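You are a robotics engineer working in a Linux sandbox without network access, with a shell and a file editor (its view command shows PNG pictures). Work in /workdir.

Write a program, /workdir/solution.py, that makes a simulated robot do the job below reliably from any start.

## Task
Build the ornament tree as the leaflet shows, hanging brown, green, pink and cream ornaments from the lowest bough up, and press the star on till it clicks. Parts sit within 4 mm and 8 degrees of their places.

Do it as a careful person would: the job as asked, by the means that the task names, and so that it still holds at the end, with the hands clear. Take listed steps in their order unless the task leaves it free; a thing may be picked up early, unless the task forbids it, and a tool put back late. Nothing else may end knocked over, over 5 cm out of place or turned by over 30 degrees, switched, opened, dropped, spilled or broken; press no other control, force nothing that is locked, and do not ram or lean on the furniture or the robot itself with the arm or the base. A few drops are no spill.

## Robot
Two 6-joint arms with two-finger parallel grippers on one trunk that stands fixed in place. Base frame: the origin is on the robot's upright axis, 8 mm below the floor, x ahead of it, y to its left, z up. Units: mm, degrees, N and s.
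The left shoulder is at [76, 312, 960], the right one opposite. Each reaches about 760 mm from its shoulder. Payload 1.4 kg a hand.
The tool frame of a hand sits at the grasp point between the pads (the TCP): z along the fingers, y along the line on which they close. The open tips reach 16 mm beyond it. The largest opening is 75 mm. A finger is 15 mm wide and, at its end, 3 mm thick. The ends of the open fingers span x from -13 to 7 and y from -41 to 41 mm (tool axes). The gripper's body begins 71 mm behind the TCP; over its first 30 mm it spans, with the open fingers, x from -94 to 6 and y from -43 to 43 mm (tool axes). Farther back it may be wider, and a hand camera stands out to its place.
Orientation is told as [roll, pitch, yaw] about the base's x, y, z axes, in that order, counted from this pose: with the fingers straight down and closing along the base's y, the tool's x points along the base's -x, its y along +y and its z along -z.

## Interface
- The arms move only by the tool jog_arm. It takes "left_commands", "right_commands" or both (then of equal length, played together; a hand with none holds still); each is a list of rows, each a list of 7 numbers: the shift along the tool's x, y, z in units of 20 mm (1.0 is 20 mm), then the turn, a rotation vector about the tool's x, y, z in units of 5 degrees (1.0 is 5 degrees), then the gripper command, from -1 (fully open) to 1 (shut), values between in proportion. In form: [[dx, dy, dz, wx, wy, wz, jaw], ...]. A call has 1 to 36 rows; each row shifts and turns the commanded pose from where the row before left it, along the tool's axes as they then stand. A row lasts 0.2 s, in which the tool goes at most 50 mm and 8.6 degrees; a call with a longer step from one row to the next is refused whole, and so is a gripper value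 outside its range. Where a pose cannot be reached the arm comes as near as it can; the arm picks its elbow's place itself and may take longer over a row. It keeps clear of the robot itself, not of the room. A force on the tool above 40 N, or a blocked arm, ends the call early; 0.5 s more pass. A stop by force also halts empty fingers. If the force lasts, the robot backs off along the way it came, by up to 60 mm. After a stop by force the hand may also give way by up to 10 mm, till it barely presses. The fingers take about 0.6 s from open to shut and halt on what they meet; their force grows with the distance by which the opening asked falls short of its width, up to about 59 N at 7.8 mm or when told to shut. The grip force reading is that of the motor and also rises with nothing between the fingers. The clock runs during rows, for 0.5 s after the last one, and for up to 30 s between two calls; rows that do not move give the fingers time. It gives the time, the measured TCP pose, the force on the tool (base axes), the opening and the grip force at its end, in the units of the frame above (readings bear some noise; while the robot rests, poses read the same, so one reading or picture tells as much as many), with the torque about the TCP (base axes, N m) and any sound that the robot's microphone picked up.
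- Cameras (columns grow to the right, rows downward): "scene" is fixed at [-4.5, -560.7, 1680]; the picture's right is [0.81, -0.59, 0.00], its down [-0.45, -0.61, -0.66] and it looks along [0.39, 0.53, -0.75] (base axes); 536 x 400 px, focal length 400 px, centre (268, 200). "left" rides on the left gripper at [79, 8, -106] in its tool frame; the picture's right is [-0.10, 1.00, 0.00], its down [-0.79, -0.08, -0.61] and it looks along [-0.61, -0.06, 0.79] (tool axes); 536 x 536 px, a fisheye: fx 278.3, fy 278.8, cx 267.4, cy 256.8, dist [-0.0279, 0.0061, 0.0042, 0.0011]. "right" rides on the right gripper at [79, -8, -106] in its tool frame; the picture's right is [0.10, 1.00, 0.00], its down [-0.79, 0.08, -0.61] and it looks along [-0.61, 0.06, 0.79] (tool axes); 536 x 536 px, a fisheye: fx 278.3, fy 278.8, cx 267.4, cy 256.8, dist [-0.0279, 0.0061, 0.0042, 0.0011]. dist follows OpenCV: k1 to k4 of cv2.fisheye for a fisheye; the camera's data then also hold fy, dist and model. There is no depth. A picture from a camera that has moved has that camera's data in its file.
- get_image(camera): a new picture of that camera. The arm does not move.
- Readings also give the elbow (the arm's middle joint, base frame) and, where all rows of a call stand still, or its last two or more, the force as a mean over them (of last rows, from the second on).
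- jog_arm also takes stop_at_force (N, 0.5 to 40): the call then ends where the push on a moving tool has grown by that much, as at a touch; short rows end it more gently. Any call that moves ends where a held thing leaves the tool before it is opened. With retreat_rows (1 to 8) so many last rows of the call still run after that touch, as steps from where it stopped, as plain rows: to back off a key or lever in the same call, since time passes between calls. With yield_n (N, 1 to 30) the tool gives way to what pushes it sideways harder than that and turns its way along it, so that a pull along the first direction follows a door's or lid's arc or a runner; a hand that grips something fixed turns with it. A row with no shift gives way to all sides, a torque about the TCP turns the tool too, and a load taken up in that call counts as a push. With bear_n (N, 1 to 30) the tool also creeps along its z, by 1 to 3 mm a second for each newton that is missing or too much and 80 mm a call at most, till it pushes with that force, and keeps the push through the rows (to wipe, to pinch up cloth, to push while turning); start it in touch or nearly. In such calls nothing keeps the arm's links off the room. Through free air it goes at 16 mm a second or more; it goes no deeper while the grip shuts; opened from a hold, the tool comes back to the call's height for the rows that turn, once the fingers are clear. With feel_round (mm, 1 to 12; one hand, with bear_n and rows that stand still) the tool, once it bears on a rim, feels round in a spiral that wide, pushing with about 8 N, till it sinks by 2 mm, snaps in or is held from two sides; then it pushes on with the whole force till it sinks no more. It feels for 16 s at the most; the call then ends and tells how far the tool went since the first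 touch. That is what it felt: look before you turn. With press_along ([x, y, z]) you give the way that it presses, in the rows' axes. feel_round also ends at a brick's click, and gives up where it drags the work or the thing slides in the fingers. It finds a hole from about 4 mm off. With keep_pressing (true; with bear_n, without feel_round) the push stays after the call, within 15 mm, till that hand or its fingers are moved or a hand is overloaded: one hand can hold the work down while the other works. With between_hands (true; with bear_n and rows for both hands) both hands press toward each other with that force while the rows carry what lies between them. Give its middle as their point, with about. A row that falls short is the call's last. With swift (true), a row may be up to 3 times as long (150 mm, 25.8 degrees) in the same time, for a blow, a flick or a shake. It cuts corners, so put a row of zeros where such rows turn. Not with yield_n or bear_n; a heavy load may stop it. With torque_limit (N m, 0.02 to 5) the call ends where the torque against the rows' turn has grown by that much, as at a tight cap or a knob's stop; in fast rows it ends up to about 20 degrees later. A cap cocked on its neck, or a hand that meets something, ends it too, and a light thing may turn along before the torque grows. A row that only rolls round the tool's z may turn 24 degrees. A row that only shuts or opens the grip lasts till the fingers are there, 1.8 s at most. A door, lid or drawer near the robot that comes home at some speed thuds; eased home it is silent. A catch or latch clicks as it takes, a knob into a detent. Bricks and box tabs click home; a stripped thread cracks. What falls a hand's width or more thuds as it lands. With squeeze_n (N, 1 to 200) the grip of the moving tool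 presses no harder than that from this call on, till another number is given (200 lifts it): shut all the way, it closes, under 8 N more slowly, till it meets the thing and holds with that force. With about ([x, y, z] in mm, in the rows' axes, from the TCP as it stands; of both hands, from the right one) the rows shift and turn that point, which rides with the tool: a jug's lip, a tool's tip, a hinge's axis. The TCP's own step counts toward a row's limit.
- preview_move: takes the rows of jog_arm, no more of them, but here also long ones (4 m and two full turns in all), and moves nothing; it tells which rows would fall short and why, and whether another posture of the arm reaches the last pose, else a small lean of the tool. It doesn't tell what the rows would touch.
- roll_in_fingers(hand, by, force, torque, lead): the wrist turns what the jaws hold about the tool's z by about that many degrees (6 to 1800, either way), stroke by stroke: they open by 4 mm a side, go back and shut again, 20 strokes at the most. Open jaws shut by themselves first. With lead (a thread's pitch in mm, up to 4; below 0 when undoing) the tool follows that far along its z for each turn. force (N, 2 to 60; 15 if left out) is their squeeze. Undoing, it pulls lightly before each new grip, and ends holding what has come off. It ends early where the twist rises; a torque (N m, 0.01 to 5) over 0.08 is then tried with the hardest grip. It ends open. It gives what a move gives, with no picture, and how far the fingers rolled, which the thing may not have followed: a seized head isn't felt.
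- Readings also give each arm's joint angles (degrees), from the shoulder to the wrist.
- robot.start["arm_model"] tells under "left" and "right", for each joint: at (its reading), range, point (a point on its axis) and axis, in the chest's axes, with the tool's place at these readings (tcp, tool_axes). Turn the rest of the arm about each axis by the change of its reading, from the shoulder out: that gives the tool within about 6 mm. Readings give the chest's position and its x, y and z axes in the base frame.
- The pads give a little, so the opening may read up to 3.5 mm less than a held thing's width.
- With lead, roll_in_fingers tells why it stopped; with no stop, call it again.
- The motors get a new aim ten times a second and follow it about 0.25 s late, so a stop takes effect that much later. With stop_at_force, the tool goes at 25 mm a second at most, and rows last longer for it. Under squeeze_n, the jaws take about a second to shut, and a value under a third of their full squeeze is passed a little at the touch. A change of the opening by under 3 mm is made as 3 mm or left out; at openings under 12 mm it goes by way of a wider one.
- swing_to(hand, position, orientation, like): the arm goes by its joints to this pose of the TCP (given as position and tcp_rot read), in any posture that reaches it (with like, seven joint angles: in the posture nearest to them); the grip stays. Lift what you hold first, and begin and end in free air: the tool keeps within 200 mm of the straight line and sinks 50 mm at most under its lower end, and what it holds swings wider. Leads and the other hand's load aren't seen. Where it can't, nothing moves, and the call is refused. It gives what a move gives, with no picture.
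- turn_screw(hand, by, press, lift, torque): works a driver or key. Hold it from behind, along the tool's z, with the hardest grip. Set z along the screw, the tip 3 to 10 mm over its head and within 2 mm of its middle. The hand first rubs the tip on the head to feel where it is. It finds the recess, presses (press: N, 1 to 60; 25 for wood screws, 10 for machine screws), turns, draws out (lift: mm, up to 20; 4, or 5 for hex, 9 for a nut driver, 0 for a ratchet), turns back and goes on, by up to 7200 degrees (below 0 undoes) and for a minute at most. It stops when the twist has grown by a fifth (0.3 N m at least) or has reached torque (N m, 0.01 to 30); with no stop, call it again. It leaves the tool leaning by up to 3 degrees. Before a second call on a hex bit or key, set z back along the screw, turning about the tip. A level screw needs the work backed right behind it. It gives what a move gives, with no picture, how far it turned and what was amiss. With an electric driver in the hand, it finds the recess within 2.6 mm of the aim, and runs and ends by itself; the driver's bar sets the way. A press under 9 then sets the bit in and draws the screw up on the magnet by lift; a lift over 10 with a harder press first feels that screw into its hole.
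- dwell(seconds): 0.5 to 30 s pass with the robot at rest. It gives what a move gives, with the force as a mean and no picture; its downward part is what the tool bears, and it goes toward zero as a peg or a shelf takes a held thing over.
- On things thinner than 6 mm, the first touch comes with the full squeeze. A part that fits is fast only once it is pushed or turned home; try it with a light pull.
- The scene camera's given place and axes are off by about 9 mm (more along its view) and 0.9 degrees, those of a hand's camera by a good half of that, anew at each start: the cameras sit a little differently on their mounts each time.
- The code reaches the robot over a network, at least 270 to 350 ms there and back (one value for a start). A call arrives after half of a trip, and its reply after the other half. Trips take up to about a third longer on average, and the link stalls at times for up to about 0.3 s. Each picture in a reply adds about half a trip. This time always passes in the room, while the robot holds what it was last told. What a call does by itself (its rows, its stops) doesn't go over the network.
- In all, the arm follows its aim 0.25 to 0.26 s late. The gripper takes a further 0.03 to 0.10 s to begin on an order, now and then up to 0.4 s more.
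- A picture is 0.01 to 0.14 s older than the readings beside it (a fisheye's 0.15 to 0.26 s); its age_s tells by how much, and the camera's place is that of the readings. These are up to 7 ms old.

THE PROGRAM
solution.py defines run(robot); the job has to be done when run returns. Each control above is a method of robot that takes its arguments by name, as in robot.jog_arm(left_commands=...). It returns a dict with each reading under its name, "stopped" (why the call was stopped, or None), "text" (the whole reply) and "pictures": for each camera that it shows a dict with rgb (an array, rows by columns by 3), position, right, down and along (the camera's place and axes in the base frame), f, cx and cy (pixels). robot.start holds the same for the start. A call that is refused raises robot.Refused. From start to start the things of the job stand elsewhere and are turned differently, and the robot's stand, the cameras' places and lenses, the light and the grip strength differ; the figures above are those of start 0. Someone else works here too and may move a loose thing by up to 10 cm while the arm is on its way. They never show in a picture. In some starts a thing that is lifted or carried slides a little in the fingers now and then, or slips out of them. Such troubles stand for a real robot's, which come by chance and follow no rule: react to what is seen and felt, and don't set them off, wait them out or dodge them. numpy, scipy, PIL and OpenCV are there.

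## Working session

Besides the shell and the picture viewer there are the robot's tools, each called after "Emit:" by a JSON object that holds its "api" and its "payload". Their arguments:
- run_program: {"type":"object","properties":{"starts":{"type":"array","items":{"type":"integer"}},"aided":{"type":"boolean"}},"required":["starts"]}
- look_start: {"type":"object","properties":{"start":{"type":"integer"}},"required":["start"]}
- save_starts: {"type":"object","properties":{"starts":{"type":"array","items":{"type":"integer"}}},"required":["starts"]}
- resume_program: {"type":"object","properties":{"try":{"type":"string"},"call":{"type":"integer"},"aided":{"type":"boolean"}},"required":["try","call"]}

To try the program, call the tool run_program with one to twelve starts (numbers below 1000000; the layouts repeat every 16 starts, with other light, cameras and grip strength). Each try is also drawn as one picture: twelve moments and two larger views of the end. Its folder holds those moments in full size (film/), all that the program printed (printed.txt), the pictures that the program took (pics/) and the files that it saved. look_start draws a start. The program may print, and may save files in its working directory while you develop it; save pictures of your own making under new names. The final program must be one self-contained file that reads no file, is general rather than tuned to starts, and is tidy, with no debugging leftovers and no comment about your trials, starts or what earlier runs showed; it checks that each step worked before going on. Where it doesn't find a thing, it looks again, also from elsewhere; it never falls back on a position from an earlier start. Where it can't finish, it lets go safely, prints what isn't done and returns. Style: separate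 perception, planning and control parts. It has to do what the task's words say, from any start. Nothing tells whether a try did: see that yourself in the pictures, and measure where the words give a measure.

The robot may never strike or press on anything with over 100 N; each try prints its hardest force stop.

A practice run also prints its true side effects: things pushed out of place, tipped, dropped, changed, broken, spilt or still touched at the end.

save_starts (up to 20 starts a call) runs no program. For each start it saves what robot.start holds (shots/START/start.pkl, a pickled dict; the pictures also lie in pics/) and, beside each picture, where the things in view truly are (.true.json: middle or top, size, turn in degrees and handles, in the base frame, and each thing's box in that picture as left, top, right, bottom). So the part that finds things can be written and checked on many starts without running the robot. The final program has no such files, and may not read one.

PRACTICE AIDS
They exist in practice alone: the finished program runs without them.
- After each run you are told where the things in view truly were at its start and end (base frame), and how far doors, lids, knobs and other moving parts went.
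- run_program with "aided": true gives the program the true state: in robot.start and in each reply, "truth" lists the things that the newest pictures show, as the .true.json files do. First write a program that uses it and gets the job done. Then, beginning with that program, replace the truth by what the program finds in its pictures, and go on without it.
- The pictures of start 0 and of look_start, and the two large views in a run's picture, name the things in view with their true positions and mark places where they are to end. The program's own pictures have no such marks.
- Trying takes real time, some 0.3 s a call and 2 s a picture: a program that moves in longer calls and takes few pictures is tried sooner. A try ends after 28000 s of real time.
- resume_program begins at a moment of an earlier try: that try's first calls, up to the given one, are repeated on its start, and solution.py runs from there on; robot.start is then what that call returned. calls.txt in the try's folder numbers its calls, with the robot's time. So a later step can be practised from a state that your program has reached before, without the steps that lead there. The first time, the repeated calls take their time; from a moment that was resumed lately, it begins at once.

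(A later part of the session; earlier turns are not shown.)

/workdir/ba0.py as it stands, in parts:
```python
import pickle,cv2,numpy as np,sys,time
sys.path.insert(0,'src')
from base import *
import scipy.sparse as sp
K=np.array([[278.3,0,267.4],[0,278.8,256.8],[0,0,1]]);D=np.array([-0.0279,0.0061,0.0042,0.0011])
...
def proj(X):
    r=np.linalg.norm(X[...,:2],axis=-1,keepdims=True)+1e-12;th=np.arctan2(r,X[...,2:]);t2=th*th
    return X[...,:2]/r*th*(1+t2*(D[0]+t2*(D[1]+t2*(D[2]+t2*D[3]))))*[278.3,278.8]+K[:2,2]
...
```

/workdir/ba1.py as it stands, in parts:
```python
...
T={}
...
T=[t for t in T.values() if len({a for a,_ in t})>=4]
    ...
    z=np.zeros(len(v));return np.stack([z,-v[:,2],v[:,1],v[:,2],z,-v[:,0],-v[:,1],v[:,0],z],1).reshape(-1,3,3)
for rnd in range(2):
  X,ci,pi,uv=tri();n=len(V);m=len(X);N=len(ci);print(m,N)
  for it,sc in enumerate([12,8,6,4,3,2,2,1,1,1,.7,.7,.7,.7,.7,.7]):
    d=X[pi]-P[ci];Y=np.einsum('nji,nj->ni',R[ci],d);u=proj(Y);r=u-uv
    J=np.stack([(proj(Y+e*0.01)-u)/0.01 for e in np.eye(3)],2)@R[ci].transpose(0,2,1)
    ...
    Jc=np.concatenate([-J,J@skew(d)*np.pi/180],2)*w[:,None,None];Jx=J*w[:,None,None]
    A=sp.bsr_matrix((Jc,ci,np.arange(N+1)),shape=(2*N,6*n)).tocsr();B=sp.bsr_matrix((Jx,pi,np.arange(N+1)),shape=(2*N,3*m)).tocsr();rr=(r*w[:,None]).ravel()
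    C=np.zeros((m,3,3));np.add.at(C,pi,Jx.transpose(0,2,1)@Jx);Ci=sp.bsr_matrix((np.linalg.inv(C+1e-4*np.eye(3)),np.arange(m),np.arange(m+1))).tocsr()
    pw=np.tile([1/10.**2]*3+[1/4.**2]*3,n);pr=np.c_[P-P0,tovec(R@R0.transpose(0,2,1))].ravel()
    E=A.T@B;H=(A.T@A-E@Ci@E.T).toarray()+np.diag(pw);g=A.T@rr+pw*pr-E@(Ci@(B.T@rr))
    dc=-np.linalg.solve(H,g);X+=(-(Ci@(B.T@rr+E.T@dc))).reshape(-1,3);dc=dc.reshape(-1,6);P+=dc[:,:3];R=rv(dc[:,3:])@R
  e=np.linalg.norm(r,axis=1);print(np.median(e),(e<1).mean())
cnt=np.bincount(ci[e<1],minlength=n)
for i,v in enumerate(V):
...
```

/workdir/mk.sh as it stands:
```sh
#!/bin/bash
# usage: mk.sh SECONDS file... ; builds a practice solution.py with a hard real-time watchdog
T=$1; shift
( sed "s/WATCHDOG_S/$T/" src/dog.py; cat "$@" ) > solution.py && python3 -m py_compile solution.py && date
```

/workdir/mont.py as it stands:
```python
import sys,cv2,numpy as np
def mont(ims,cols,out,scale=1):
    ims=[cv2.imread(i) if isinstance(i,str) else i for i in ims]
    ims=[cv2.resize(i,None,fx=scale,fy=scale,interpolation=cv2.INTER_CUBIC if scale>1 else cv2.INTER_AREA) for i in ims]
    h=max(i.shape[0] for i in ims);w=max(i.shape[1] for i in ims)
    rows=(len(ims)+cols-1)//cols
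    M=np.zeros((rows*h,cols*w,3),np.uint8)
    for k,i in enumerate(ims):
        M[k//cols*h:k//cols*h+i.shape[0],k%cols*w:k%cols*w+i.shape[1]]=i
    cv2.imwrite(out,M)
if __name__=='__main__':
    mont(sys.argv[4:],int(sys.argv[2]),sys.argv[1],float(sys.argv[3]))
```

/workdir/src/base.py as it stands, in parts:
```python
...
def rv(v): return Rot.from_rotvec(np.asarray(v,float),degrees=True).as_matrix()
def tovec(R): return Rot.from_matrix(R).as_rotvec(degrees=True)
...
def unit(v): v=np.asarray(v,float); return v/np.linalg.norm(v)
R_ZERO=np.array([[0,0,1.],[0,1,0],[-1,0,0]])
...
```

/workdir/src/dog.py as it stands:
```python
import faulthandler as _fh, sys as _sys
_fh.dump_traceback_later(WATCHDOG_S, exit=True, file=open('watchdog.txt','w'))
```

```bash
cd /workdir; cat > ba2.py <<'E'
from ba0 import *
np.set_printoptions(precision=2)
V,M=pickle.load(open('ba0.pkl','rb'));P,R,H,cnt,X,ci,pi,uv,e=pickle.load(open('ba1.pkl','rb'))
n=len(V);P0=np.array([v['p'] for v in V]);R0=np.array([v['R'] for v in V])
def chain(h,q):
    s=1 if h=='left' else -1
    pts=np.array([[60,0,960],[80,0,960],[80,0,1224],[325,0,1284],[399,0,1284],[399,0,1284.]])+[0,300*s,0]
    ax=np.array([[0,0,-s],[0,1,0],[0,1,0],[0,1,0],[0,0,s],[-s,0,0.]]);dq=q-[0,0,90,0,90,0]
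    Rm=np.eye(3);t=np.zeros(3);o=[];a=[]
    for i in range(6):
        o.append(Rm@pts[i]+t);a.append(Rm@ax[i]);Q=rv(ax[i]*dq[i]);t=Rm@(pts[i]-Q@pts[i])+t;Rm=Rm@Q
    return np.array(o),np.array(a),Rm@[565.3,300*s,1240]+t,Rm@R_ZERO
def feats(v,use):
    o,a,tp,tR=chain(v['h'],v['q']);J=np.c_[np.cross(a,v['p']-o)*np.pi/180,a].T
    ms=[(1,1.47,(o[1]+o[2])/2),(2,1.0,(o[2]+o[3])/2),(3,.47,(o[3]+o[4])/2),(4,.4,o[4]+tR[:,2]*20),(5,.75,tp+tR@[-44,0,-95])]
    tau=np.array([sum(m*np.cross(c-o[j],[0,0,-9.81e-3])@a[j] for k,m,c in ms if k>=j) for j in range(6)])
    I=np.eye(3);Z=0*I;q=np.radians(v['q']-[0,0,90,0,90,0])
    F=dict(off=(J,2),mp=(np.r_[tR,Z],4),mr=(np.r_[Z,tR],.5),sag=(J[:,1:5]*tau[1:5],.5),bp=(np.r_[I,Z],3),br=(np.c_[np.cross(I,v['p']-o[0])*np.pi/180,I].T,.5),
      link=(np.r_[np.array([unit(o[2]-o[1]),unit(o[3]-o[2]),unit(o[4]-o[3])]).T,Z],2),gain=(J*q,1),play=(J[:,1:5]*np.tanh(tau[1:5]/0.05),.3),ecc=(np.c_[J*np.sin(q),J*np.cos(q)],.5),dirn=(J*v['dir'],.3),
      tilt=(np.concatenate([np.c_[np.cross(B,v['p']-o[j])*np.pi/180,B].T for j in (1,2,3) for B in [np.array([unit(o[j+1]-o[j]),np.cross(a[j],unit(o[j+1]-o[j]))])]],1),.3))
    return [F[k] for k in use]
for i,v in enumerate(V): v['dir']=np.sign(v['q']-V[i-1]['q'])
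y=np.c_[P-P0,tovec(R@R0.transpose(0,2,1))].ravel()
H=(H+H.T)/2
def fit(use,sp_=0.5,sr=0.1,show=False):
    cols=[]
    f=[feats(v,use) for v in V];sd=np.concatenate([[s]*m.shape[1] for m,s in f[0]]);k=len(sd)
    A=np.zeros((6*n,2*k))
    for i,v in enumerate(V): o=0 if v['h']=='left' else k;A[6*i:6*i+6,o:o+k]=np.concatenate([m for m,_ in f[i]],1)
    sd2=np.r_[sd,sd];w,U=np.linalg.eigh(H);Cn=(U/np.maximum(w,1e-5))@U.T;Dn=np.diag(np.tile([sp_**2]*3+[sr**2]*3,n))
    C=Cn+Dn+(A*sd2**2)@A.T;al=np.linalg.solve(C,y);ll=-.5*y@al-.5*np.linalg.slogdet(C)[1]
    th=sd2**2*(A.T@al);B=A*sd2**2;se=np.sqrt(sd2**2-np.einsum('ij,ij->j',B,np.linalg.solve(C,B)))
    if show:
        for a in range(2):
            o=a*k
            for u,(m,_) in zip(use,f[0]): print('  ',u,th[o:o+m.shape[1]],'+-',se[o:o+m.shape[1]]);o+=m.shape[1]
    return ll
b=['off','mp','mr']
for use in [b]+[b+[x] for x in('sag','gain')]+[b+['sag']+x for x in (['bp'],['br'],['link'],['gain'],['play'],['ecc'],['dirn'],['tilt'],['play','dirn'])]:
    print(use,max((round(fit(use,a,c),1),a,c) for a in(.1,.3,.6,1.2) for c in (.03,.06,.12,.2)))
fit(b+['sag','play','dirn','gain','link'],.3,.06,True)
E
time timeout 550 python3 ba2.py
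```

```text
['off', 'mp', 'mr'] (np.float64(195.1), 0.6, 0.12)
['off', 'mp', 'mr', 'sag'] (np.float64(260.2), 0.6, 0.12)
['off', 'mp', 'mr', 'gain'] (np.float64(249.8), 0.6, 0.12)
['off', 'mp', 'mr', 'sag', 'bp'] (np.float64(267.4), 0.6, 0.12)
['off', 'mp', 'mr', 'sag', 'br'] (np.float64(262.7), 0.6, 0.12)
['off', 'mp', 'mr', 'sag', 'link'] (np.float64(261.6), 0.6, 0.12)
['off', 'mp', 'mr', 'sag', 'gain'] (np.float64(243.4), 0.6, 0.12)
['off', 'mp', 'mr', 'sag', 'play'] (np.float64(273.2), 0.6, 0.12)
['off', 'mp', 'mr', 'sag', 'ecc'] (np.float64(256.6), 0.6, 0.12)
['off', 'mp', 'mr', 'sag', 'dirn'] (np.float64(239.7), 0.6, 0.12)
['off', 'mp', 'mr', 'sag', 'tilt'] (np.float64(253.2), 0.6, 0.12)
['off', 'mp', 'mr', 'sag', 'play', 'dirn'] (np.float64(251.0), 0.6, 0.12)
   off [ 1.82  0.71  0.15 -2.25  0.77 -1.9 ] +- [0.09 0.35 0.42 0.35 0.03 0.47]
   mp [-0.14  1.11 -2.73] +- [0.26 1.02 0.35]
   mr [-0.94 -0.63  0.08] +- [0.03 0.03 0.47]
   sag [-0.09  0.09  0.26  0.59] +- [0.03 0.05 0.1  0.29]
   play [ 0.02  0.   -0.05  0.17] +- [0.3  0.3  0.3  0.02]
   dirn [-0.05  0.    0.01 -0.   -0.04 -0.03] +- [0.01 0.01 0.01 0.01 0.01 0.01]
   gain [ 0.03  1.04 -0.19 -0.11  0.4   0.12] +- [0.05 0.22 0.1  0.11 0.14 0.03]
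   link [0.24 0.19 1.31] +- [0.56 0.56 0.5 ]
   off [-1.52  0.43 -0.24  0.88 -0.32  2.46] +- [0.08 0.4  0.44 0.17 0.02 0.47]
   mp [-4.2   7.62  3.41] +- [0.24 1.02 0.35]
   mr [ 0.65 -0.33 -0.09] +- [0.02 0.02 0.47]
   sag [0.05 0.03 0.25 0.13] +- [0.05 0.06 0.09 0.39]
   play [ 0.01 -0.01  0.15  0.09] +- [0.3  0.3  0.02 0.02]
   dirn [-0.06 -0.02 -0.   -0.   -0.01 -0.03] +- [0.01 0.01 0.01 0.01 0.01 0.01]
   gain [ 0.26  0.36  0.32  0.12 -0.18  0.08] +- [0.04 0.41 0.11 0.11 0.2  0.02]
   link [-3.46 -2.82 -0.37] +- [0.55 0.48 0.52]
real	0m24.438s
user	0m47.307s
sys	0m1.089s
```

```bash
cd /workdir; python3 - <<'E'
s=open('ba1.py').read()
s=s.replace("for rnd in range(2):","IN=np.zeros((2,5));hi=np.array([v['h']=='right' for v in V])*1\nfor rnd in range(2):")
s=s.replace("u=proj(Y);r=u-uv","u=proj(Y);x=(u-K[:2,2])/278;r2=(x*x).sum(1)[:,None];JI=np.stack([x,x*0+[1,0],x*0+[0,1],x*r2,x*[1,-1]],2);r=u+np.einsum('nij,nj->ni',JI,IN[hi[ci]])-uv")
s=s.replace(";B=sp.bsr",";A=sp.hstack([A,sp.bsr_matrix((JI*w[:,None,None],hi[ci],np.arange(N+1)),shape=(2*N,10))]).tocsr();B=sp.bsr")
s=s.replace("    E=A.T@B;","    pw=np.r_[pw,[.04]*10];pr=np.r_[pr,IN.ravel()]\n    E=A.T@B;")
s=s.replace("dc=dc.reshape(-1,6)","IN+=dc[-10:].reshape(2,5);dc=dc[:-10].reshape(-1,6)")
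s=s[:s.index('cnt=np.bin')]+"""
np.set_printoptions(precision=2);print(IN,np.sqrt(np.diag(np.linalg.inv(H))[-10:]))
cnt=np.bincount(ci[e<1],minlength=n);H=H[:-10,:-10]-H[:-10,-10:]@np.linalg.solve(H[-10:,-10:],H[-10:,:-10])
pickle.dump((P,R,H-np.diag(pw[:-10]),cnt,X,ci,pi,uv,e),open('ba1.pkl','wb'))
"""
open('ba1b.py','w').write(s)
s=open('ba2.py').read()
s=s.replace("def fit(use,sp_=0.5,sr=0.1,show=False):","import scipy.linalg as sl\nimport functools\nJS=[feats(v,['off'])[0][0] for v in V]\n@functools.cache\ndef FF(use): return [feats(v,use) for v in V]\ndef fit(use,sp_=0.5,sr=0.1,show=False,sj=np.zeros(6)):").replace("f=[feats(v,use) for v in V];sd","f=FF(tuple(use));sd")
s=s.replace("    C=Cn+Dn+","    C=Cn+Dn+sl.block_diag(*[(j*sj**2)@j.T for j in JS])+")
s=s[:s.index("b=['off'")]+"""
b=['off','mp','mr','sag','play']
x=np.array([.3,.05]+[.05]*6)
for _ in range(2):
  for k in range(8):
    best=max((fit(b,*z[:2],sj=z[2:]),m) for m in(.4,.7,1,1.5,2.2) for z in [x*np.where(np.arange(8)==k,m,1)]);x[k]*=best[1]
print(x,best)
for ex in ([],['bp'],['br'],['link'],['gain'],['ecc'],['dirn'],['tilt']): print(ex,fit(b+ex,*x[:2],sj=x[2:]))
fit(b+['dirn'],*x[:2],True,x[2:])
"""
open('ba2b.py','w').write(s)
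E
export OMP_NUM_THREADS=1; timeout 100 python3 ba1b.py; time timeout 400 python3 ba2b.py
```

```text
1419 20522
0.3487432888173003 0.7605009258356885
1443 21145
0.3558182807151289 0.7478363679356822
[[-1.06  1.64  0.63  0.06  0.11]
 [ 0.54  0.51  0.42 -0.05  0.01]] [0.24 0.26 0.31 0.08 0.05 0.18 0.31 0.29 0.08 0.05]
[0.45 0.02 0.11 0.05 0.01 0.01 0.03 0.03] (np.float64(414.5917403042113), 1.5)
[] 414.5917403042113
['bp'] 430.47817459542216
['br'] 423.2004000365943
['link'] 420.608317509163
['gain'] 404.0044020162797
['ecc'] 412.5165051836385
['dirn'] 393.81633979714815
['tilt'] 414.03250414861805
   off [ 1.38  0.26  0.43 -2.38  0.78 -1.82] +- [0.08 0.31 0.43 0.31 0.03 0.47]
   mp [-1.39  1.12 -2.28] +- [0.33 1.03 0.34]
   mr [-1.18 -0.69  0.07] +- [0.04 0.04 0.47]
   sag [ 0.05 -0.02  0.22  0.11] +- [0.01 0.05 0.05 0.12]
   play [ 0.01  0.01 -0.05  0.12] +- [0.3  0.3  0.3  0.02]
   dirn [-0.07 -0.01 -0.    0.   -0.03  0.  ] +- [0.02 0.01 0.01 0.01 0.01 0.01]
   off [-1.2   0.51  0.17  0.81 -0.34  2.37] +- [0.05 0.31 0.41 0.08 0.02 0.47]
   mp [-2.38  7.56  3.66] +- [0.28 1.03 0.32]
   mr [ 0.56 -0.39 -0.1 ] +- [0.04 0.05 0.47]
   sag [0.04 0.   0.27 0.73] +- [0.01 0.05 0.05 0.11]
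   play [0.01 0.   0.13 0.07] +- [0.3  0.3  0.02 0.02]
   dirn [-0.03 -0.02 -0.   -0.   -0.02 -0.02] +- [0.02 0.01 0.01 0.01 0.01 0.01]
real	0m6.319s
user	0m5.824s
sys	0m0.482s
```

```bash
cd /workdir; cat > src/a_core.py <<'E'
"""Builds the ornament tree: trunk, crossed boughs, beads, ornaments and star.

The file has five parts: geometry and arm model, perception, planning, control
and the job itself.  Lengths are in mm, angles in degrees, poses 4x4 matrices.
"""
import itertools
import time
from dataclasses import dataclass, field

import cv2
import numpy as np
from scipy import ndimage, sparse
from scipy.sparse.csgraph import connected_components
from scipy.spatial.transform import Rotation

# =============================================================================
# Geometry and arm model
# =============================================================================

HANDS = ("left", "right")
EX, EY, EZ = np.eye(3)


class Setback(Exception):
    """A step did not work out; it may be tried again."""


def norm(v):
    return np.linalg.norm(v, axis=-1)


def unit(v):
    v = np.asarray(v, float)
    return v / (norm(v)[..., None] + 1e-12)


def dot(a, b):
    return (a * b).sum(-1)


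def angle(a, b):
    return np.degrees(np.arccos(np.clip(dot(unit(a), unit(b)), -1, 1)))


def wrap(degrees, period=360.0):
    return (degrees + period / 2) % period - period / 2


def bearing(v):
    return np.degrees(np.arctan2(v[..., 1], v[..., 0]))


def skew(v):
    return np.cross(np.eye(3), np.asarray(v, float)[..., None, :])


def rotation(vector):
    """Matrices of rotation vectors."""
    vector = np.radians(vector)
    size = norm(vector)[..., None, None] + 1e-12
    k = skew(vector) / size
    return np.eye(3) + np.sin(size) * k + (1 - np.cos(size)) * (k @ k)


def rotation_vector(matrix):
    flat = Rotation.from_matrix(matrix[..., :3, :3].reshape(-1, 3, 3))
    return flat.as_rotvec(degrees=True).reshape(matrix.shape[:-2] + (3,))


def frame(place=(0, 0, 0), axes=np.eye(3)):
    place, axes = np.asarray(place, float), np.asarray(axes, float)
    pose = np.zeros(np.broadcast_shapes(place.shape[:-1], axes.shape[:-2]) + (4, 4))
    pose[..., :3, :3], pose[..., :3, 3], pose[..., 3, 3] = axes, place, 1
    return pose


def turn(axis, degrees):
    return frame(axes=rotation(np.asarray(degrees, float)[..., None] * axis))


def inverse(pose):
    back = np.swapaxes(pose[..., :3, :3], -1, -2)
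    return frame(-(back @ pose[..., :3, 3:])[..., 0], back)


def apply(pose, points):
    """Points (n, 3) carried by poses (..., 4, 4), as (..., n, 3); or one point by one pose."""
    points = np.asarray(points, float)
    shift = pose[..., None, :3, 3] if points.ndim > 1 else pose[..., :3, 3]
    return points @ np.swapaxes(pose[..., :3, :3], -1, -2) + shift


def nudged(pose, twist):
    """The pose shifted by twist[:3] and turned about its own origin by twist[3:]."""
    twist = np.asarray(twist, float)
    return frame(pose[..., :3, 3] + twist[..., :3], rotation(twist[..., 3:]) @ pose[..., :3, :3])


def twist_between(start, end):
    return np.concatenate([end[..., :3, 3] - start[..., :3, 3], rotation_vector(end @ inverse(start))], -1)


def raised(pose, height):
    return frame(np.asarray(height, float)[..., None] * EZ) @ pose


def straight(start, end, step=20.0, turn_step=5.0):
    """Poses along the straight way from start (left out) to end."""
    twist = twist_between(start, end)
    count = int(np.ceil(max(norm(twist[:3]) / step, norm(twist[3:]) / turn_step, 1)))
    return nudged(start, np.arange(1, count + 1)[:, None] / count * twist)


def axes_along(z, x_hint=EX):
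    """Axes with the given z and an x as near to the hint as may be."""
    z = unit(z)
    y = unit(np.cross(z, x_hint) + 1e-6 * np.cross(z, [0.3, 0.8, 0.5]))
    return np.stack([np.cross(y, z), y, z + 0 * y], -1)


class ArmModel:
    """Kinematics of one arm with the errors that calibration finds.

    "Readings" are the motors' angles; "joints" are the links' true angles.
    """

    LOW = np.array([-148.0, -88, 2, -88, 2, -118])
    HIGH = np.array([173.0, 118, 175, 88, 178, 118])
    TOOL = frame([166.3, 0, -44], [[0, 0, 1], [0, 1, 0], [-1, 0, 0]])
    # Name: (usual value, spread) of each group of errors.
    ERRORS = {
        "offset": ([0] * 6, [1.5, 1, 1, 2, 1.5, 2.5]),
        "sag": ([0.04, 0.04, 0.25, 0.25], [0.02, 0.02, 0.08, 0.08]),
        "play": ([0.11, 0.11], [0.04, 0.04]),
        "base": ([0] * 3, [3, 3, 3]),
        "lean": ([0] * 2, [0.1, 0.1]),
        "length": ([0] * 3, [0.7, 0.7, 0.4]),
        "mount": ([0] * 6, [4, 4, 4, 0.6, 0.6, 0.6]),
        "lens": ([0] * 3, [1.2, 1.2, 1.2]),
    }
    USUAL = np.concatenate([usual for usual, _ in ERRORS.values()])
    SPREAD = np.concatenate([spread for _, spread in ERRORS.values()])

    def __init__(self, hand, errors=USUAL):
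        self.side = 1 if hand == "left" else -1
        self.set_errors(errors)

    def set_errors(self, errors):
        self.errors = np.array(errors, float)
        ends = np.cumsum([len(usual) for usual, _ in self.ERRORS.values()])
        self.error = dict(zip(self.ERRORS, np.split(self.errors, ends[:-1])))
        self.base = frame([60, 300 * self.side, 960] + self.error["base"], rotation([*self.error["lean"], 0]))
        self.upper, self.fore, self.wrist = [264, 245, 74.1] + self.error["length"]

    def links(self, joints):
        """Poses of shoulder, upper arm, forearm, the two wrist links and the tool."""
        q = np.moveaxis(np.asarray(joints, float), -1, 0)
        shoulder = self.base @ turn(EZ, -self.side * q[0])
        upper = shoulder @ frame([20, 0, 0]) @ turn(EY, q[1])
        fore = upper @ frame([0, 0, self.upper]) @ turn(EY, q[2] - 90)
        wrist = fore @ frame([self.fore, 0, 60]) @ turn(EY, q[3])
        swivel = wrist @ frame([self.wrist, 0, 0]) @ turn(EZ, self.side * (q[4] - 90))
        return shoulder, upper, fore, wrist, swivel, swivel @ turn(EX, -self.side * q[5]) @ self.TOOL

    def tool(self, joints):
        return self.links(joints)[-1]

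    def solve(self, tool):
        """Joints for tool poses; NaN where they are too far."""
        swivel = inverse(self.base) @ tool @ inverse(self.TOOL)
        heading = bearing(swivel[..., :3, 3])
        m = turn(EZ, -heading) @ swivel
        pitch = np.arctan2(-m[..., 2, 0], m[..., 0, 0])
        yaw = np.arcsin(np.clip(m[..., 1, 0], -1, 1))
        roll = np.arctan2(-m[..., 1, 2], m[..., 1, 1])
        out = m[..., 0, 3] - 20 - self.wrist * np.cos(pitch)
        up = m[..., 2, 3] + self.wrist * np.sin(pitch)
        a, b = self.upper, np.hypot(self.fore, 60)
        cosine = (out ** 2 + up ** 2 - a * a - b * b) / (2 * a * b)
        bend = np.arccos(np.where(abs(cosine) <= 1, cosine, np.nan))
        lift = np.arctan2(out, up) - np.arctan2(b * np.sin(bend), a + b * np.cos(bend))
        lift, elbow, pitch, yaw, roll = np.degrees([lift, bend + np.arctan2(60, self.fore), pitch, yaw, roll])
        return np.stack([-self.side * heading, lift, elbow, pitch - lift - elbow + 90,
                         90 + self.side * yaw, -self.side * roll], -1)

    def slack(self, joints):
        """Degrees left to the nearest joint limit or to a nearly straight elbow."""
        readings = joints - self.error["offset"]
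        left = np.minimum(readings - self.LOW, self.HIGH - readings).min(-1)
        return np.nan_to_num(np.minimum(left, (joints[..., 2] - 22) / 3), nan=-99)

    def deflection(self, joints):
        """Joints less readings: offsets, and sag and play under the links' weights."""
        links = self.links(joints)
        weights = [(14.4, [0, 0, 132]), (9.8, [122, 0, 30]), (4.6, [37, 0, 0]), (3.9, [20, 0, 0]), (7.4, [-44, 0, -95])]
        torque = np.zeros(np.shape(joints))
        for k, axis in enumerate([EY, EY, EY, self.side * EZ], 1):
            lever = sum(weight * (apply(link, centre) - links[k][..., :3, 3])
                        for link, (weight, centre) in zip(links[k:], weights[k - 1:]))
            torque[..., k] = dot(np.cross(lever, -EZ), links[k][..., :3, :3] @ axis) / 1000
        return (self.error["offset"] + torque * [0, *self.error["sag"], 0]
                + np.tanh(torque / 0.05) * [0, 0, 0, *self.error["play"], 0])

    def joints(self, readings):
        return readings + self.deflection(readings)

    def readings(self, joints):
        return joints - self.deflection(joints - self.deflection(joints))


E
cat > src/b_cam.py <<'E'
# =============================================================================
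# Perception: pictures and calibration
# =============================================================================

def stated_camera(data):
    u, _, v = np.linalg.svd(np.column_stack([data["right"], data["down"], data["along"]]))
    return frame(data["position"], u @ v)


class Picture:
    """A hand camera's picture, placed by the calibrated model of its arm."""

    def __init__(self, hand, data, mount, opening, model):
        self.hand, self.mount, self.opening = hand, mount, opening
        self.rgb = np.ascontiguousarray(data["rgb"], np.uint8)
        self.stated_lens = np.array([data["f"], data["fy"], data["cx"], data["cy"]])
        self.distortion = np.r_[np.asarray(data["dist"])[::-1], 1]
        self.readings = ArmModel(hand).solve(stated_camera(data) @ inverse(mount))
        self.place(model)

    def place(self, model):
        self.tool = model.tool(model.joints(self.readings))
        self.pose = self.tool @ nudged(self.mount, model.error["mount"])
        self.lens = self.stated_lens + model.error["lens"][[0, 0, 1, 2]]

    def move_to(self, pose):
        self.tool, self.pose = pose @ inverse(self.pose) @ self.tool, pose

    @property
    def eye(self):
        return self.pose[:3, 3]

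    def project(self, points):
        local = (points - self.eye) @ self.pose[:3, :3]
        off_axis = norm(local[..., :2]) + 1e-9
        theta = np.arctan2(off_axis, local[..., 2])
        scale = theta * np.polyval(self.distortion, theta ** 2) / off_axis
        return local[..., :2] * scale[..., None] * self.lens[:2] + self.lens[2:]

    def rays(self, pixels):
        flat = (np.asarray(pixels, float) - self.lens[2:]) / self.lens[:2]
        theta = radius = norm(flat)[..., None] + 1e-9
        for _ in range(6):
            theta = radius / np.polyval(self.distortion, theta ** 2)
        return np.concatenate([flat / radius * np.sin(theta), np.cos(theta)], -1) @ self.pose[:3, :3].T


E
cat > src/c_cal.py <<'E'
def keypoints(picture):
    grey = cv2.cvtColor(picture.rgb, cv2.COLOR_RGB2GRAY)
    mask = cv2.erode(picture.free, np.ones((15, 15), np.uint8))
    found, descriptors = cv2.SIFT_create(900, contrastThreshold=0.02).detectAndCompute(grey, mask)
    small = [k for k, point in enumerate(found) if point.size < 14]
    if not small:
        return np.zeros((0, 2)), np.zeros((0, 128))
    descriptors = descriptors[small]
    return np.array([found[k].pt for k in small]) - 0.25, np.sqrt(descriptors / descriptors.sum(1, keepdims=True))


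def match_keypoints(first, second, rays_first, rays_second):
    """Index pairs of mutually best descriptors that fit one rigid motion."""
    if min(len(first), len(second)) < 14:
        return np.zeros((0, 2), int)
    distance = np.sqrt(np.maximum(2 - 2 * first @ second.T, 0))
    best, nearest = distance.argmin(1), np.partition(distance, 1, axis=1)
    clear = (nearest[:, 0] < 0.78 * nearest[:, 1]) & (distance.argmin(0)[best] == np.arange(len(best)))
    pairs = np.column_stack([np.flatnonzero(clear), best[clear]])
    if len(pairs) < 14:
        return pairs[:0]
    a, b = rays_first[pairs[:, 0]], rays_second[pairs[:, 1]]
    _, fits = cv2.findEssentialMat(a[:, :2] / a[:, 2:], b[:, :2] / b[:, 2:], np.eye(3), cv2.RANSAC, 0.999, 0.004)
    return pairs[fits.ravel() > 0] if fits is not None and np.count_nonzero(fits) >= 12 else pairs[:0]


def sum_by(index, values):
    total = np.zeros((index.max() + 1,) + values.shape[1:])
    np.add.at(total, index, values)
    return total


def landmarks(pictures):
    """Points seen in several pictures: their places, and picture, point and pixel of each sighting."""
    pixels, descriptors = zip(*map(keypoints, pictures))
    rays = [picture.rays(uv) for picture, uv in zip(pictures, pixels)]
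    local = [ray @ picture.pose[:3, :3] for picture, ray in zip(pictures, rays)]
    first = np.cumsum([0] + [len(uv) for uv in pixels])
    pairs = np.concatenate([match_keypoints(descriptors[i], descriptors[j], local[i], local[j]) + first[[i, j]]
                            for i, j in itertools.combinations(range(len(pictures)), 2)])
    _, point = connected_components(sparse.coo_matrix((np.ones(len(pairs)), pairs.T), (first[-1],) * 2), False)
    view = np.repeat(np.arange(len(pictures)), np.diff(first))
    rays, eyes = np.concatenate(rays), np.array([picture.eye for picture in pictures])[view]
    weight = np.ones(len(view))
    for _ in range(6):
        across = (np.eye(3) - rays[:, :, None] * rays[:, None]) * weight[:, None, None]
        normal = sum_by(point, across) + 1e-9 * np.eye(3)
        places = np.linalg.solve(normal, sum_by(point, across @ eyes[..., None]))[..., 0]
        miss = angle(places[point] - eyes, rays)
        weight = 1 / (1 + (miss / 2) ** 2)
    firm = np.linalg.eigvalsh(normal)[:, 0] > 0.002 * sum_by(point, weight)
    keep = (miss < 8) & (firm & (sum_by(point, 1.0 * (miss < 4)) >= 3))[point]
    kept, point = np.unique(point[keep], return_inverse=True)
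    return places[kept], view[keep], point, np.concatenate(pixels)[keep]


def model_slopes(picture, errors):
    """How a picture's pose (6), lens (3) and mount (6) change with each error of its arm."""
    states = []
    for changed in np.vstack([errors, errors + 0.01 * np.eye(len(errors))]):
        model = ArmModel(picture.hand, changed)
        pose = model.tool(model.joints(picture.readings)) @ nudged(picture.mount, model.error["mount"])
        states.append((pose, np.r_[model.error["lens"], model.error["mount"]]))
    poses, rest = map(np.array, zip(*states))
    return np.column_stack([twist_between(poses[0], poses[1:]), rest[1:] - rest[0]]).T / 0.01


def pixel_slopes(picture, points):
    """Pixels of points, and their slopes by the point's place and by the camera's pose and lens."""
    pixels = picture.project(points)
    by_place = np.stack([picture.project(points + 0.01 * axis) - pixels for axis in np.eye(3)], -1) / 0.01
    by_turn = by_place @ skew(np.radians(points - picture.eye))
    by_lens = np.stack([(pixels - picture.lens[2:]) / picture.lens[:2], 0 * pixels + [1, 0], 0 * pixels + [0, 1]], -1)
    return pixels, by_place, np.concatenate([-by_place, by_turn, by_lens], -1)


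def calibrate(pictures, models):
    """Fits both arms' errors to landmarks and finger outlines; gives the landmarks that fit well."""
    places, view, point, seen = landmarks(pictures)
    if len(places) < 30:
        raise Setback("too few landmarks to calibrate by")
    count, size = len(pictures), len(ArmModel.USUAL)
    arm = [HANDS.index(picture.hand) for picture in pictures]
    usual = np.r_[ArmModel.USUAL, ArmModel.USUAL, np.zeros(7 * count)]
    stiffness = np.r_[ArmModel.SPREAD, ArmModel.SPREAD, np.tile([0.4] * 3 + [0.04] * 3 + [0.11], count)] ** -2.0
    state = np.r_[models["left"].errors, models["right"].errors, np.zeros(7 * count)]
    # Besides its arm's errors, each picture has a small shift and turn and some play in the first joint.
    chain = np.zeros((count, 9, len(state)))
    for k, picture in enumerate(pictures):
        slopes = model_slopes(picture, models[picture.hand].errors)
        chain[k, :, arm[k] * size:(arm[k] + 1) * size] = slopes[:9]
        chain[k, :6, 2 * size + 7 * k:2 * size + 7 * k + 7] = np.column_stack([np.eye(6), slopes[:6, 0]])

    def blocks(values, columns, width):
        shape = (values.shape[0] * values.shape[1], width * values.shape[2])
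        return sparse.bsr_matrix((values, columns, np.arange(len(values) + 1)), shape).tocsr()

    def adopt():
        for k, hand in enumerate(HANDS):
            models[hand].set_errors(state[k * size:(k + 1) * size])
        for k, picture in enumerate(pictures):
            picture.place(models[picture.hand])
            picture.move_to(nudged(picture.pose, chain[k, :6, 2 * size:] @ state[2 * size:]))

    for tolerance in (12, 8, 6, 4, 3, 2, 1.5, 1, 1, 0.7, 0.7, 0.7):
        adopt()
        parts = [pixel_slopes(picture, places[point[view == k]]) for k, picture in enumerate(pictures)]
        pixels, by_place, by_camera = map(np.concatenate, zip(*parts))
        miss = norm(pixels - seen)
        weight = (2 / np.sqrt(1 + (miss / tolerance) ** 2))[:, None, None]
        by_place, residual = by_place * weight, ((pixels - seen) * weight[:, 0]).ravel()
        cameras, points = blocks(by_camera * weight, view, count), blocks(by_place, point, len(places))
        spread = np.linalg.inv(sum_by(point, np.swapaxes(by_place, 1, 2) @ by_place) + 1e-4 * np.eye(3))
        freedom, coupling = blocks(spread, np.arange(len(places)), len(places)), cameras.T @ points
        flat = chain.reshape(9 * count, -1)
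        normal = flat.T @ ((cameras.T @ cameras - coupling @ freedom @ coupling.T) @ flat) + np.diag(stiffness)
        slope = flat.T @ (cameras.T @ residual - coupling @ (freedom @ (points.T @ residual)))
        for k, hand in enumerate(HANDS):
            rows, misses = finger_misses([p for p in pictures if p.hand == hand], 3 + 2 * tolerance)
            own = slice((k + 1) * size - 9, (k + 1) * size)
            normal[own, own] += rows.T @ rows
            slope[own] += rows.T @ misses
        step = -np.linalg.solve(normal, slope + stiffness * (state - usual))
        places = places - (freedom @ (points.T @ residual + coupling.T @ (flat @ step))).reshape(-1, 3)
        state += step
    adopt()
    if np.median(miss) > 1:
        raise Setback("the pictures do not agree with one another")
    return places[(sum_by(point, 1.0 * (miss < 1)) >= 3) & (np.trace(spread, axis1=1, axis2=2) < 50)]


E
cat > dev.py <<'E'
import os
os.environ['OMP_NUM_THREADS']='1';os.environ['OPENBLAS_NUM_THREADS']='1'
import glob,pickle,json,sys
for _f in sorted(glob.glob('/workdir/src/[a-z]_*.py')): exec(compile(open(_f).read(),_f,'exec'))
np.set_printoptions(precision=2,suppress=True,linewidth=170)
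from mont import mont
def rpy_pose(p,r): return frame(p,Rotation.from_euler('xyz',r,degrees=True).as_matrix()@np.diag([-1.,1,-1]))
def mounts(s):
    d=pickle.load(open(f'/workdir/shots/{s}/start.pkl','rb'))
    return {h:inverse(rpy_pose(d[h+'_position'],d[h+'_tcp_rot']))@stated_camera(d['pictures'][h]) for h in HANDS}
def crop(p,c,half,scale,pts=None,flip=True,gain=1):
    u=p.project(np.asarray(c,float)) if len(c)==3 else np.asarray(c,float);s=-scale if flip else scale;W=int(2*half*scale)
    M=np.array([[s,0,W/2-s*u[0]],[0,s,W/2-s*u[1]]]);im=cv2.warpAffine(cv2.convertScaleAbs(p.rgb[...,::-1],alpha=gain),M,(W,W),flags=cv2.INTER_CUBIC)
    for k,P in enumerate(pts or []):
        P=np.atleast_2d(P);uv=p.project(P) if P.shape[-1]==3 else P
        for x in uv*s+M[:,2]:
            if abs(x).max()<1e4: cv2.circle(im,tuple(int(v) for v in np.round(x*4)),4,[(0,0,255),(255,255,0),(255,0,255),(0,255,0)][k%4],-1,cv2.LINE_AA,2)
    return im
E
cat > t1.py <<'E'
exec(open('dev.py').read())
finger_misses=lambda p,t:(np.zeros((0,9)),np.zeros(0))
S=pickle.load(open('runs/003_start12/shots.pkl','rb'));mt=mounts(12);models={h:ArmModel(h) for h in HANDS}
P=[Picture(h,s['pictures'][h],mt[h],75,models[h]) for s in S for h in s['pictures']]
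av=[]
for h in HANDS:
    A=np.array([cv2.cvtColor(p.rgb,cv2.COLOR_RGB2GRAY) for p in P if p.hand==h]);m=((A.std(0)>14)|(np.arange(536)[:,None]<200)&(A.max(0)>30)).astype(np.uint8)
    av.append(cv2.cvtColor(np.uint8(np.clip(A.mean(0)*2-40,0,255)),cv2.COLOR_GRAY2BGR)[::-1,::-1][:370,60:520])
    for p in P:
        if p.hand==h:p.free=m
mont(av,2,'v/a.png',2)
t=time.time();X=calibrate(P,models);print(time.time()-t,len(X))
for h in HANDS: print(models[h].error)
pickle.dump(([dict(p.__dict__) for p in P],{h:models[h].errors for h in HANDS},X),open('cal12.pkl','wb'))
rng=np.random.default_rng(0)
for n in (8,12,12,16,16,24):
    m2={h:ArmModel(h) for h in HANDS};Q=[P[i] for i in np.r_[rng.choice(54,n,False),54+rng.choice(54,n,False)]]
    for p in Q:p.place(m2[p.hand])
    t=time.time();X=calibrate(Q,m2)
    for h in HANDS:
        q=np.array([p.readings for p in P if p.hand==h]);e=twist_between(*[m[h].tool(m[h].joints(q))@nudged(mt[h],m[h].error['mount']) for m in (models,m2)]);print(n,len(X),round(time.time()-t),e.mean(0),e.std(0))
E
timeout 500 python3 t1.py
```

```text
96.42912578582764 1335
{'offset': array([ 1.44,  0.38,  0.15, -2.55,  0.74, -1.85]), 'sag': array([0.05, 0.02, 0.26, 0.21]), 'play': array([0.11, 0.12]), 'base': array([-1.34,  1.18, -0.99]), 'lean': array([ 0.02, -0.11]), 'length': array([ 0.52, -0.86,  0.39]), 'mount': array([-1.01,  0.9 , -2.56, -1.11, -0.67,  0.06]), 'lens': array([-0.2 ,  1.  ,  0.82])}
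{'offset': array([-1.15,  0.43,  0.21,  0.65, -0.37,  2.51]), 'sag': array([0.04, 0.04, 0.24, 0.43]), 'play': array([0.12, 0.12]), 'base': array([ 1.02, -1.  ,  1.01]), 'lean': array([-0. ,  0.1]), 'length': array([-0.42, -0.12,  0.21]), 'mount': array([-2.5 ,  8.29,  3.52,  0.55, -0.42, -0.25]), 'lens': array([0.38, 0.61, 0.72])}
8 371 2 [-0.56  0.48  0.76 -0.05  0.2   0.37] [1.14 0.5  0.62 0.04 0.06 0.02]
8 371 2 [-1.14  1.9  -1.19 -0.05 -0.01  0.43] [1.58 0.9  0.43 0.04 0.06 0.02]
12 618 5 [ 0.9  -0.36  1.    0.04 -0.06  0.03] [0.28 0.15 0.61 0.04 0.04 0.02]
12 618 5 [-0.52 -0.55 -0.53 -0.05 -0.12 -0.1 ] [0.97 0.6  0.48 0.05 0.04 0.02]
12 597 6 [-0.22 -0.16 -0.49 -0.02 -0.    0.2 ] [0.67 0.42 0.5  0.04 0.05 0.01]
12 597 6 [-0.11  0.87 -1.1  -0.04 -0.09  0.11] [1.06 0.59 0.24 0.04 0.04 0.02]
16 782 10 [ 2.2  -2.41  1.39 -0.02  0.09 -0.43] [0.76 0.57 0.24 0.02 0.02 0.02]
16 782 10 [ 0.49 -1.44 -1.53 -0.07 -0.06 -0.34] [0.39 0.31 0.15 0.03 0.05 0.03]
16 783 10 [ 1.49 -2.26  0.83  0.   -0.01 -0.15] [0.39 0.45 0.44 0.03 0.03 0.02]
16 783 10 [ 0.3   0.86 -2.53 -0.07 -0.1  -0.39] [0.64 0.5  0.23 0.09 0.09 0.03]
24 933 22 [ 1.99 -0.45  0.97 -0.07  0.05 -0.29] [0.94 0.49 0.38 0.01 0.02 0.02]
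24 933 22 [-0.19 -2.31  0.31 -0.07  0.   -0.04] [0.33 0.27 0.23 0.05 0.03 0.01]
```

View /workdir/v/a.png

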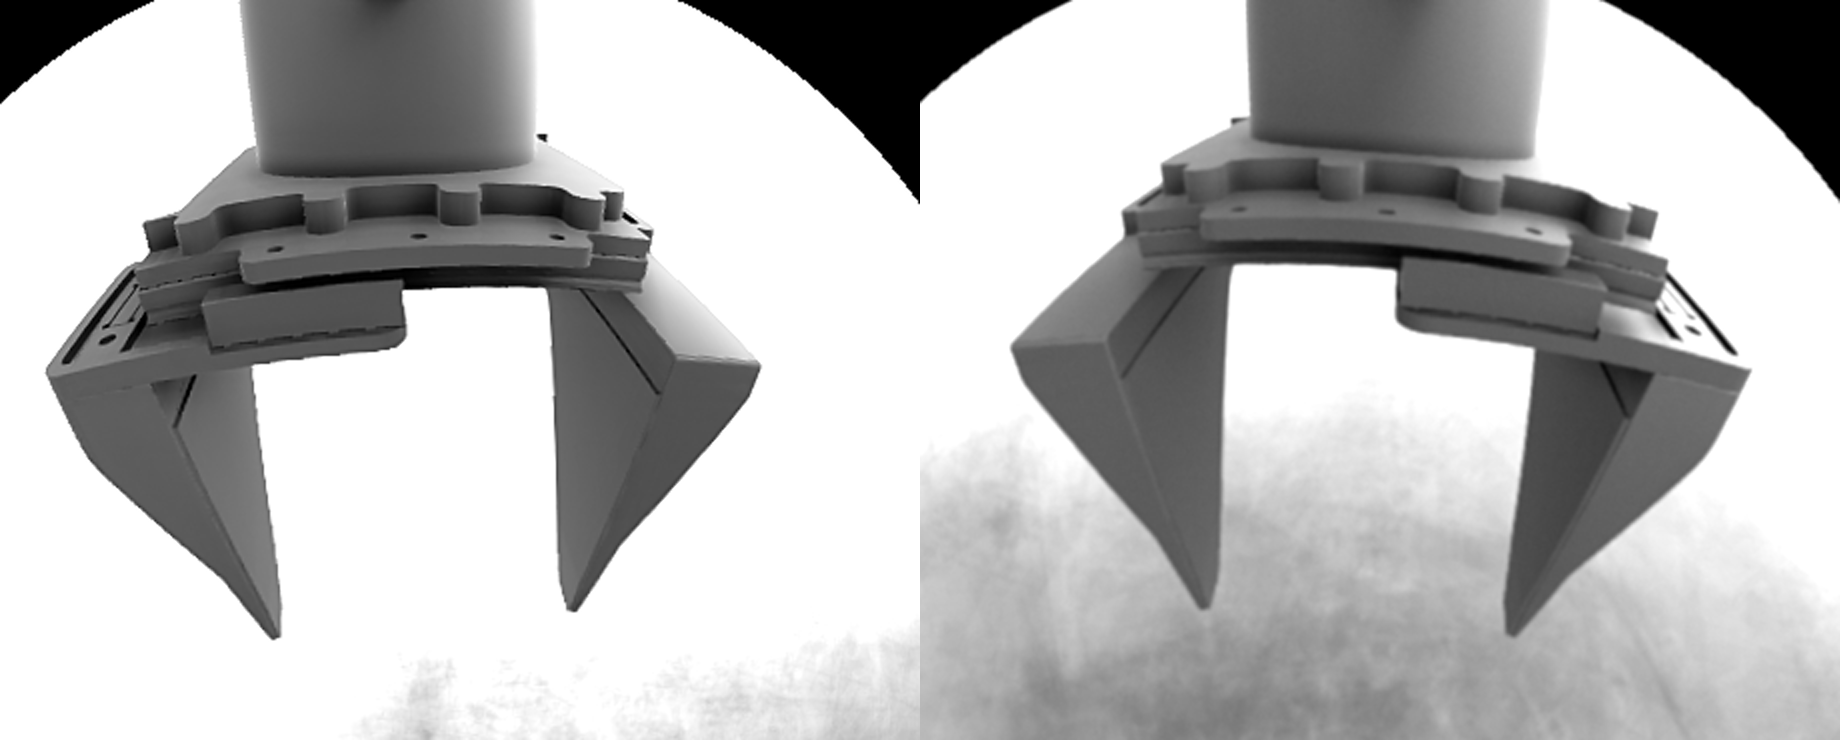

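```bash
cd /workdir; cat > src/m_ctl.py <<'E'
# =============================================================================
# Control
# =============================================================================

def stated_tool(reply, hand):
    axes = Rotation.from_euler("xyz", reply[hand + "_tcp_rot"], degrees=True).as_matrix()
    return frame(reply[hand + "_position"], axes @ np.diag([-1.0, 1, -1]))


class Arm:
    """One arm, commanded in true poses."""

    def __init__(self, robot, hand):
        self.robot, self.hand = robot, hand
        self.nominal, self.model = ArmModel(hand), ArmModel(hand)
        self.mount = inverse(stated_tool(robot.start, hand)) @ stated_camera(robot.start["pictures"][hand])
        self.jaw = -1.0
        self.read(robot.start)

    def read(self, reply):
        self.reply = reply
        self.stated = stated_tool(reply, self.hand)
        self.readings = self.nominal.solve(self.stated)
        if np.isnan(self.readings).any():
            self.readings = np.delete(reply[self.hand + "_joint angles"], 2)
        self.opening = reply[self.hand + "_grip_width"]
        self.force = np.array(reply[self.hand + "_force"])

    @property
    def joints(self):
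        return self.model.joints(self.readings)

    @property
    def tool(self):
        return self.model.tool(self.joints)

    def jog(self, rows, **options):
        self.read(self.robot.jog_arm(**{self.hand + "_commands": rows}, **options))
        return not self.reply["stopped"] and "out of reach" not in self.reply["text"]

    def still(self, count):
        return [[0.0] * 6 + [self.jaw]] * count

    def rows(self, poses):
        joints = self.model.solve(np.asarray(poses))
        if np.isnan(joints).any():
            raise Setback("a pose is out of reach")
        rows, last = [], self.stated
        for goal in self.nominal.tool(self.model.readings(joints)):
            for pose in straight(last, goal, 48, 8.4):
                step, last = inverse(last) @ pose, pose
                rows.append(np.r_[step[:3, 3] / 20, rotation_vector(step) / 5, self.jaw].tolist())
        return rows

    def follow(self, poses, rest=0, **options):
        """Runs through the poses; tells whether it came to the end."""
        rows = self.rows(poses) + self.still(rest)
        return all(self.jog(rows[k:k + 36], **options) for k in range(0, len(rows), 36))

    def picture(self):
        data = self.robot.get_image(camera=self.hand)["pictures"][self.hand]
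        return Picture(self.hand, data, self.mount, self.opening, self.model)


E
python3 - <<'E'
exec(open('dev.py').read())
_,E,_=pickle.load(open('cal12.pkl','rb'))
open('src/x12.py','w').write("import pickle\nnp.set_printoptions(precision=1,suppress=True,linewidth=170)\nERR12="+repr({h:np.round(E[h],3).tolist() for h in E})+'''
def rpy_pose(p,r): return frame(p,Rotation.from_euler('xyz',r,degrees=True).as_matrix()@np.diag([-1.,1,-1]))
PICS=[]
def shot(a,tag=''):
    p=a.picture();PICS.append(dict(p.__dict__,tag=tag,tools={h:ARMS[h].tool for h in ARMS},opens={h:ARMS[h].opening for h in ARMS}));return p
def save(): pickle.dump(PICS,open('pics.pkl','wb'))
ARMS={}
def arms(robot):
    for h in HANDS: ARMS[h]=Arm(robot,h);ARMS[h].model.set_errors(ERR12[h])
    return ARMS['left'],ARMS['right']
def extra(r): return [l for l in r['text'].split('\\n') if not l.startswith(('left_','right_','chest','time_s')) and 'allow a turn' not in l]
def go(a,T,step=40,ts=8,rest=1,tag='',**kw):
    if a.model.slack(a.model.solve(straight(a.tool,T))).min()<0.5: print('SKIP',tag,T[:3,3]);return False
    ok=a.follow(straight(a.tool,T,step,ts),rest,**kw);print(a.hand[0],tag,a.reply['time_s'],a.tool[:3,3],'err',twist_between(T,a.tool),'F',a.force,a.opening,a.reply['stopped'] or '',extra(a.reply) or '');return ok
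def jaw(a,w,**kw):
    a.jaw=1-w/37.5;a.jog(a.still(1),**kw);print('jaw',w,a.reply['time_s'],a.opening,a.reply[a.hand+'_grasp_force'],extra(a.reply) or '')
def view(target,dist,yaw,pitch,aim=(-0.45,0,0.9),roll=0):
    R=rpy_pose([0,0,0],[roll,pitch,yaw])[:3,:3]
    return frame(np.array(target,float)-R@unit(aim)*dist-R@[79,0,-106],R)
''')
E
cat > src/e3.py <<'E'
def run(robot):
    L,R=arms(robot)
    try:
        go(L,rpy_pose([400,420,1050],[0,-65,0]));go(R,rpy_pose([450,-300,1050],[0,-65,0]))
        for w in (75,50,25,0):
            for a in (L,R): jaw(a,w);shot(a,'jaw')
        for a in (L,R): jaw(a,75)
        T=L.tool
        for d in ([1,0,0],[1,0,0],[1,0,0],[0,0,0],[0,0,0],[0,1,0],[0,1,0],[0,-1,0],[0,-1,0],[0,-1,1],[0,-1,1],[0,-1,-1],[0,-1,-1]):
            go(L,frame(d)@T,tag=str(d))
        for z,pit in ((800,0),(850,0),(900,0),(950,0),(800,-40),(850,-40),(900,-40),(950,-40),(770,-30)):
            A=rpy_pose([330,520,z],[0,pit,0]);B=rpy_pose([80,520,z],[0,pit,0]);ps=np.concatenate([straight(L.tool,A,40,8),straight(A,B,10)]);ps=ps[np.cumsum(np.isnan(L.model.solve(ps)).any(1))==0][:35]
            rows=L.rows(ps)[:36];print('PREV',z,pit,len(L.rows(straight(L.tool,A,40,8))),robot.preview_move(left_commands=rows)['text'][:230])
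        for tg,d,y,p in [((441,542,770),190,10,0),((500,530,770),250,10,0),((470,490,770),190,10,-45),((450,475,770),170,60,-30),((441,560,770),190,100,-10),((600,440,770),190,10,-40),
                         ((407,382,755),180,0,0),((407,382,755),180,60,-35),((407,382,755),180,-60,-35),((407,382,755),180,110,-30),((407,382,755),180,20,15)]:
            go(L,view(tg,d,y,p)) and shot(L,'parts')
        go(L,rpy_pose([400,350,1000],[0,-40,-30]))
        for y in (-10,-40,-70): go(L,view((562,130,980),185,y,-60)) and shot(L,'post')
        go(L,rpy_pose([350,150,950],[0,0,-30]));go(L,rpy_pose([330,40,920],[0,0,0]))
        for y in (0,-45,-90,-135,45,70):
            go(L,rpy_pose([330,40,920],[0,0,y]))
            for yy,pp in ((85,-60),(60,-50)): go(R,view((340,40,1010),300,yy,pp,aim=(-.6,0,.8))) and shot(R,'grip')
            if y==0: jaw(L,0);shot(R,'grip');jaw(L,75)
        go(L,rpy_pose([350,400,950],[0,-10,0]))
        go(R,rpy_pose([400,-250,930],[0,-30,40]))
        for tg,d,y,p in [((369,-136,805),190,90,-45),((517,-134,805),190,90,-45),((449,-336,750),180,0,-10),((449,-336,750),180,70,-35),((446,-230,780),170,10,10)]:
            go(R,raised(R.tool,30));go(R,raised(view(tg,d,y,p),30));go(R,view(tg,d,y,p)) and shot(R,'parts')
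    finally: save()
E
./mk.sh 600 src/a_core.py src/b_cam.py src/m_ctl.py src/x12.py src/e3.py
```

```text
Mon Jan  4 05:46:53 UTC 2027
```

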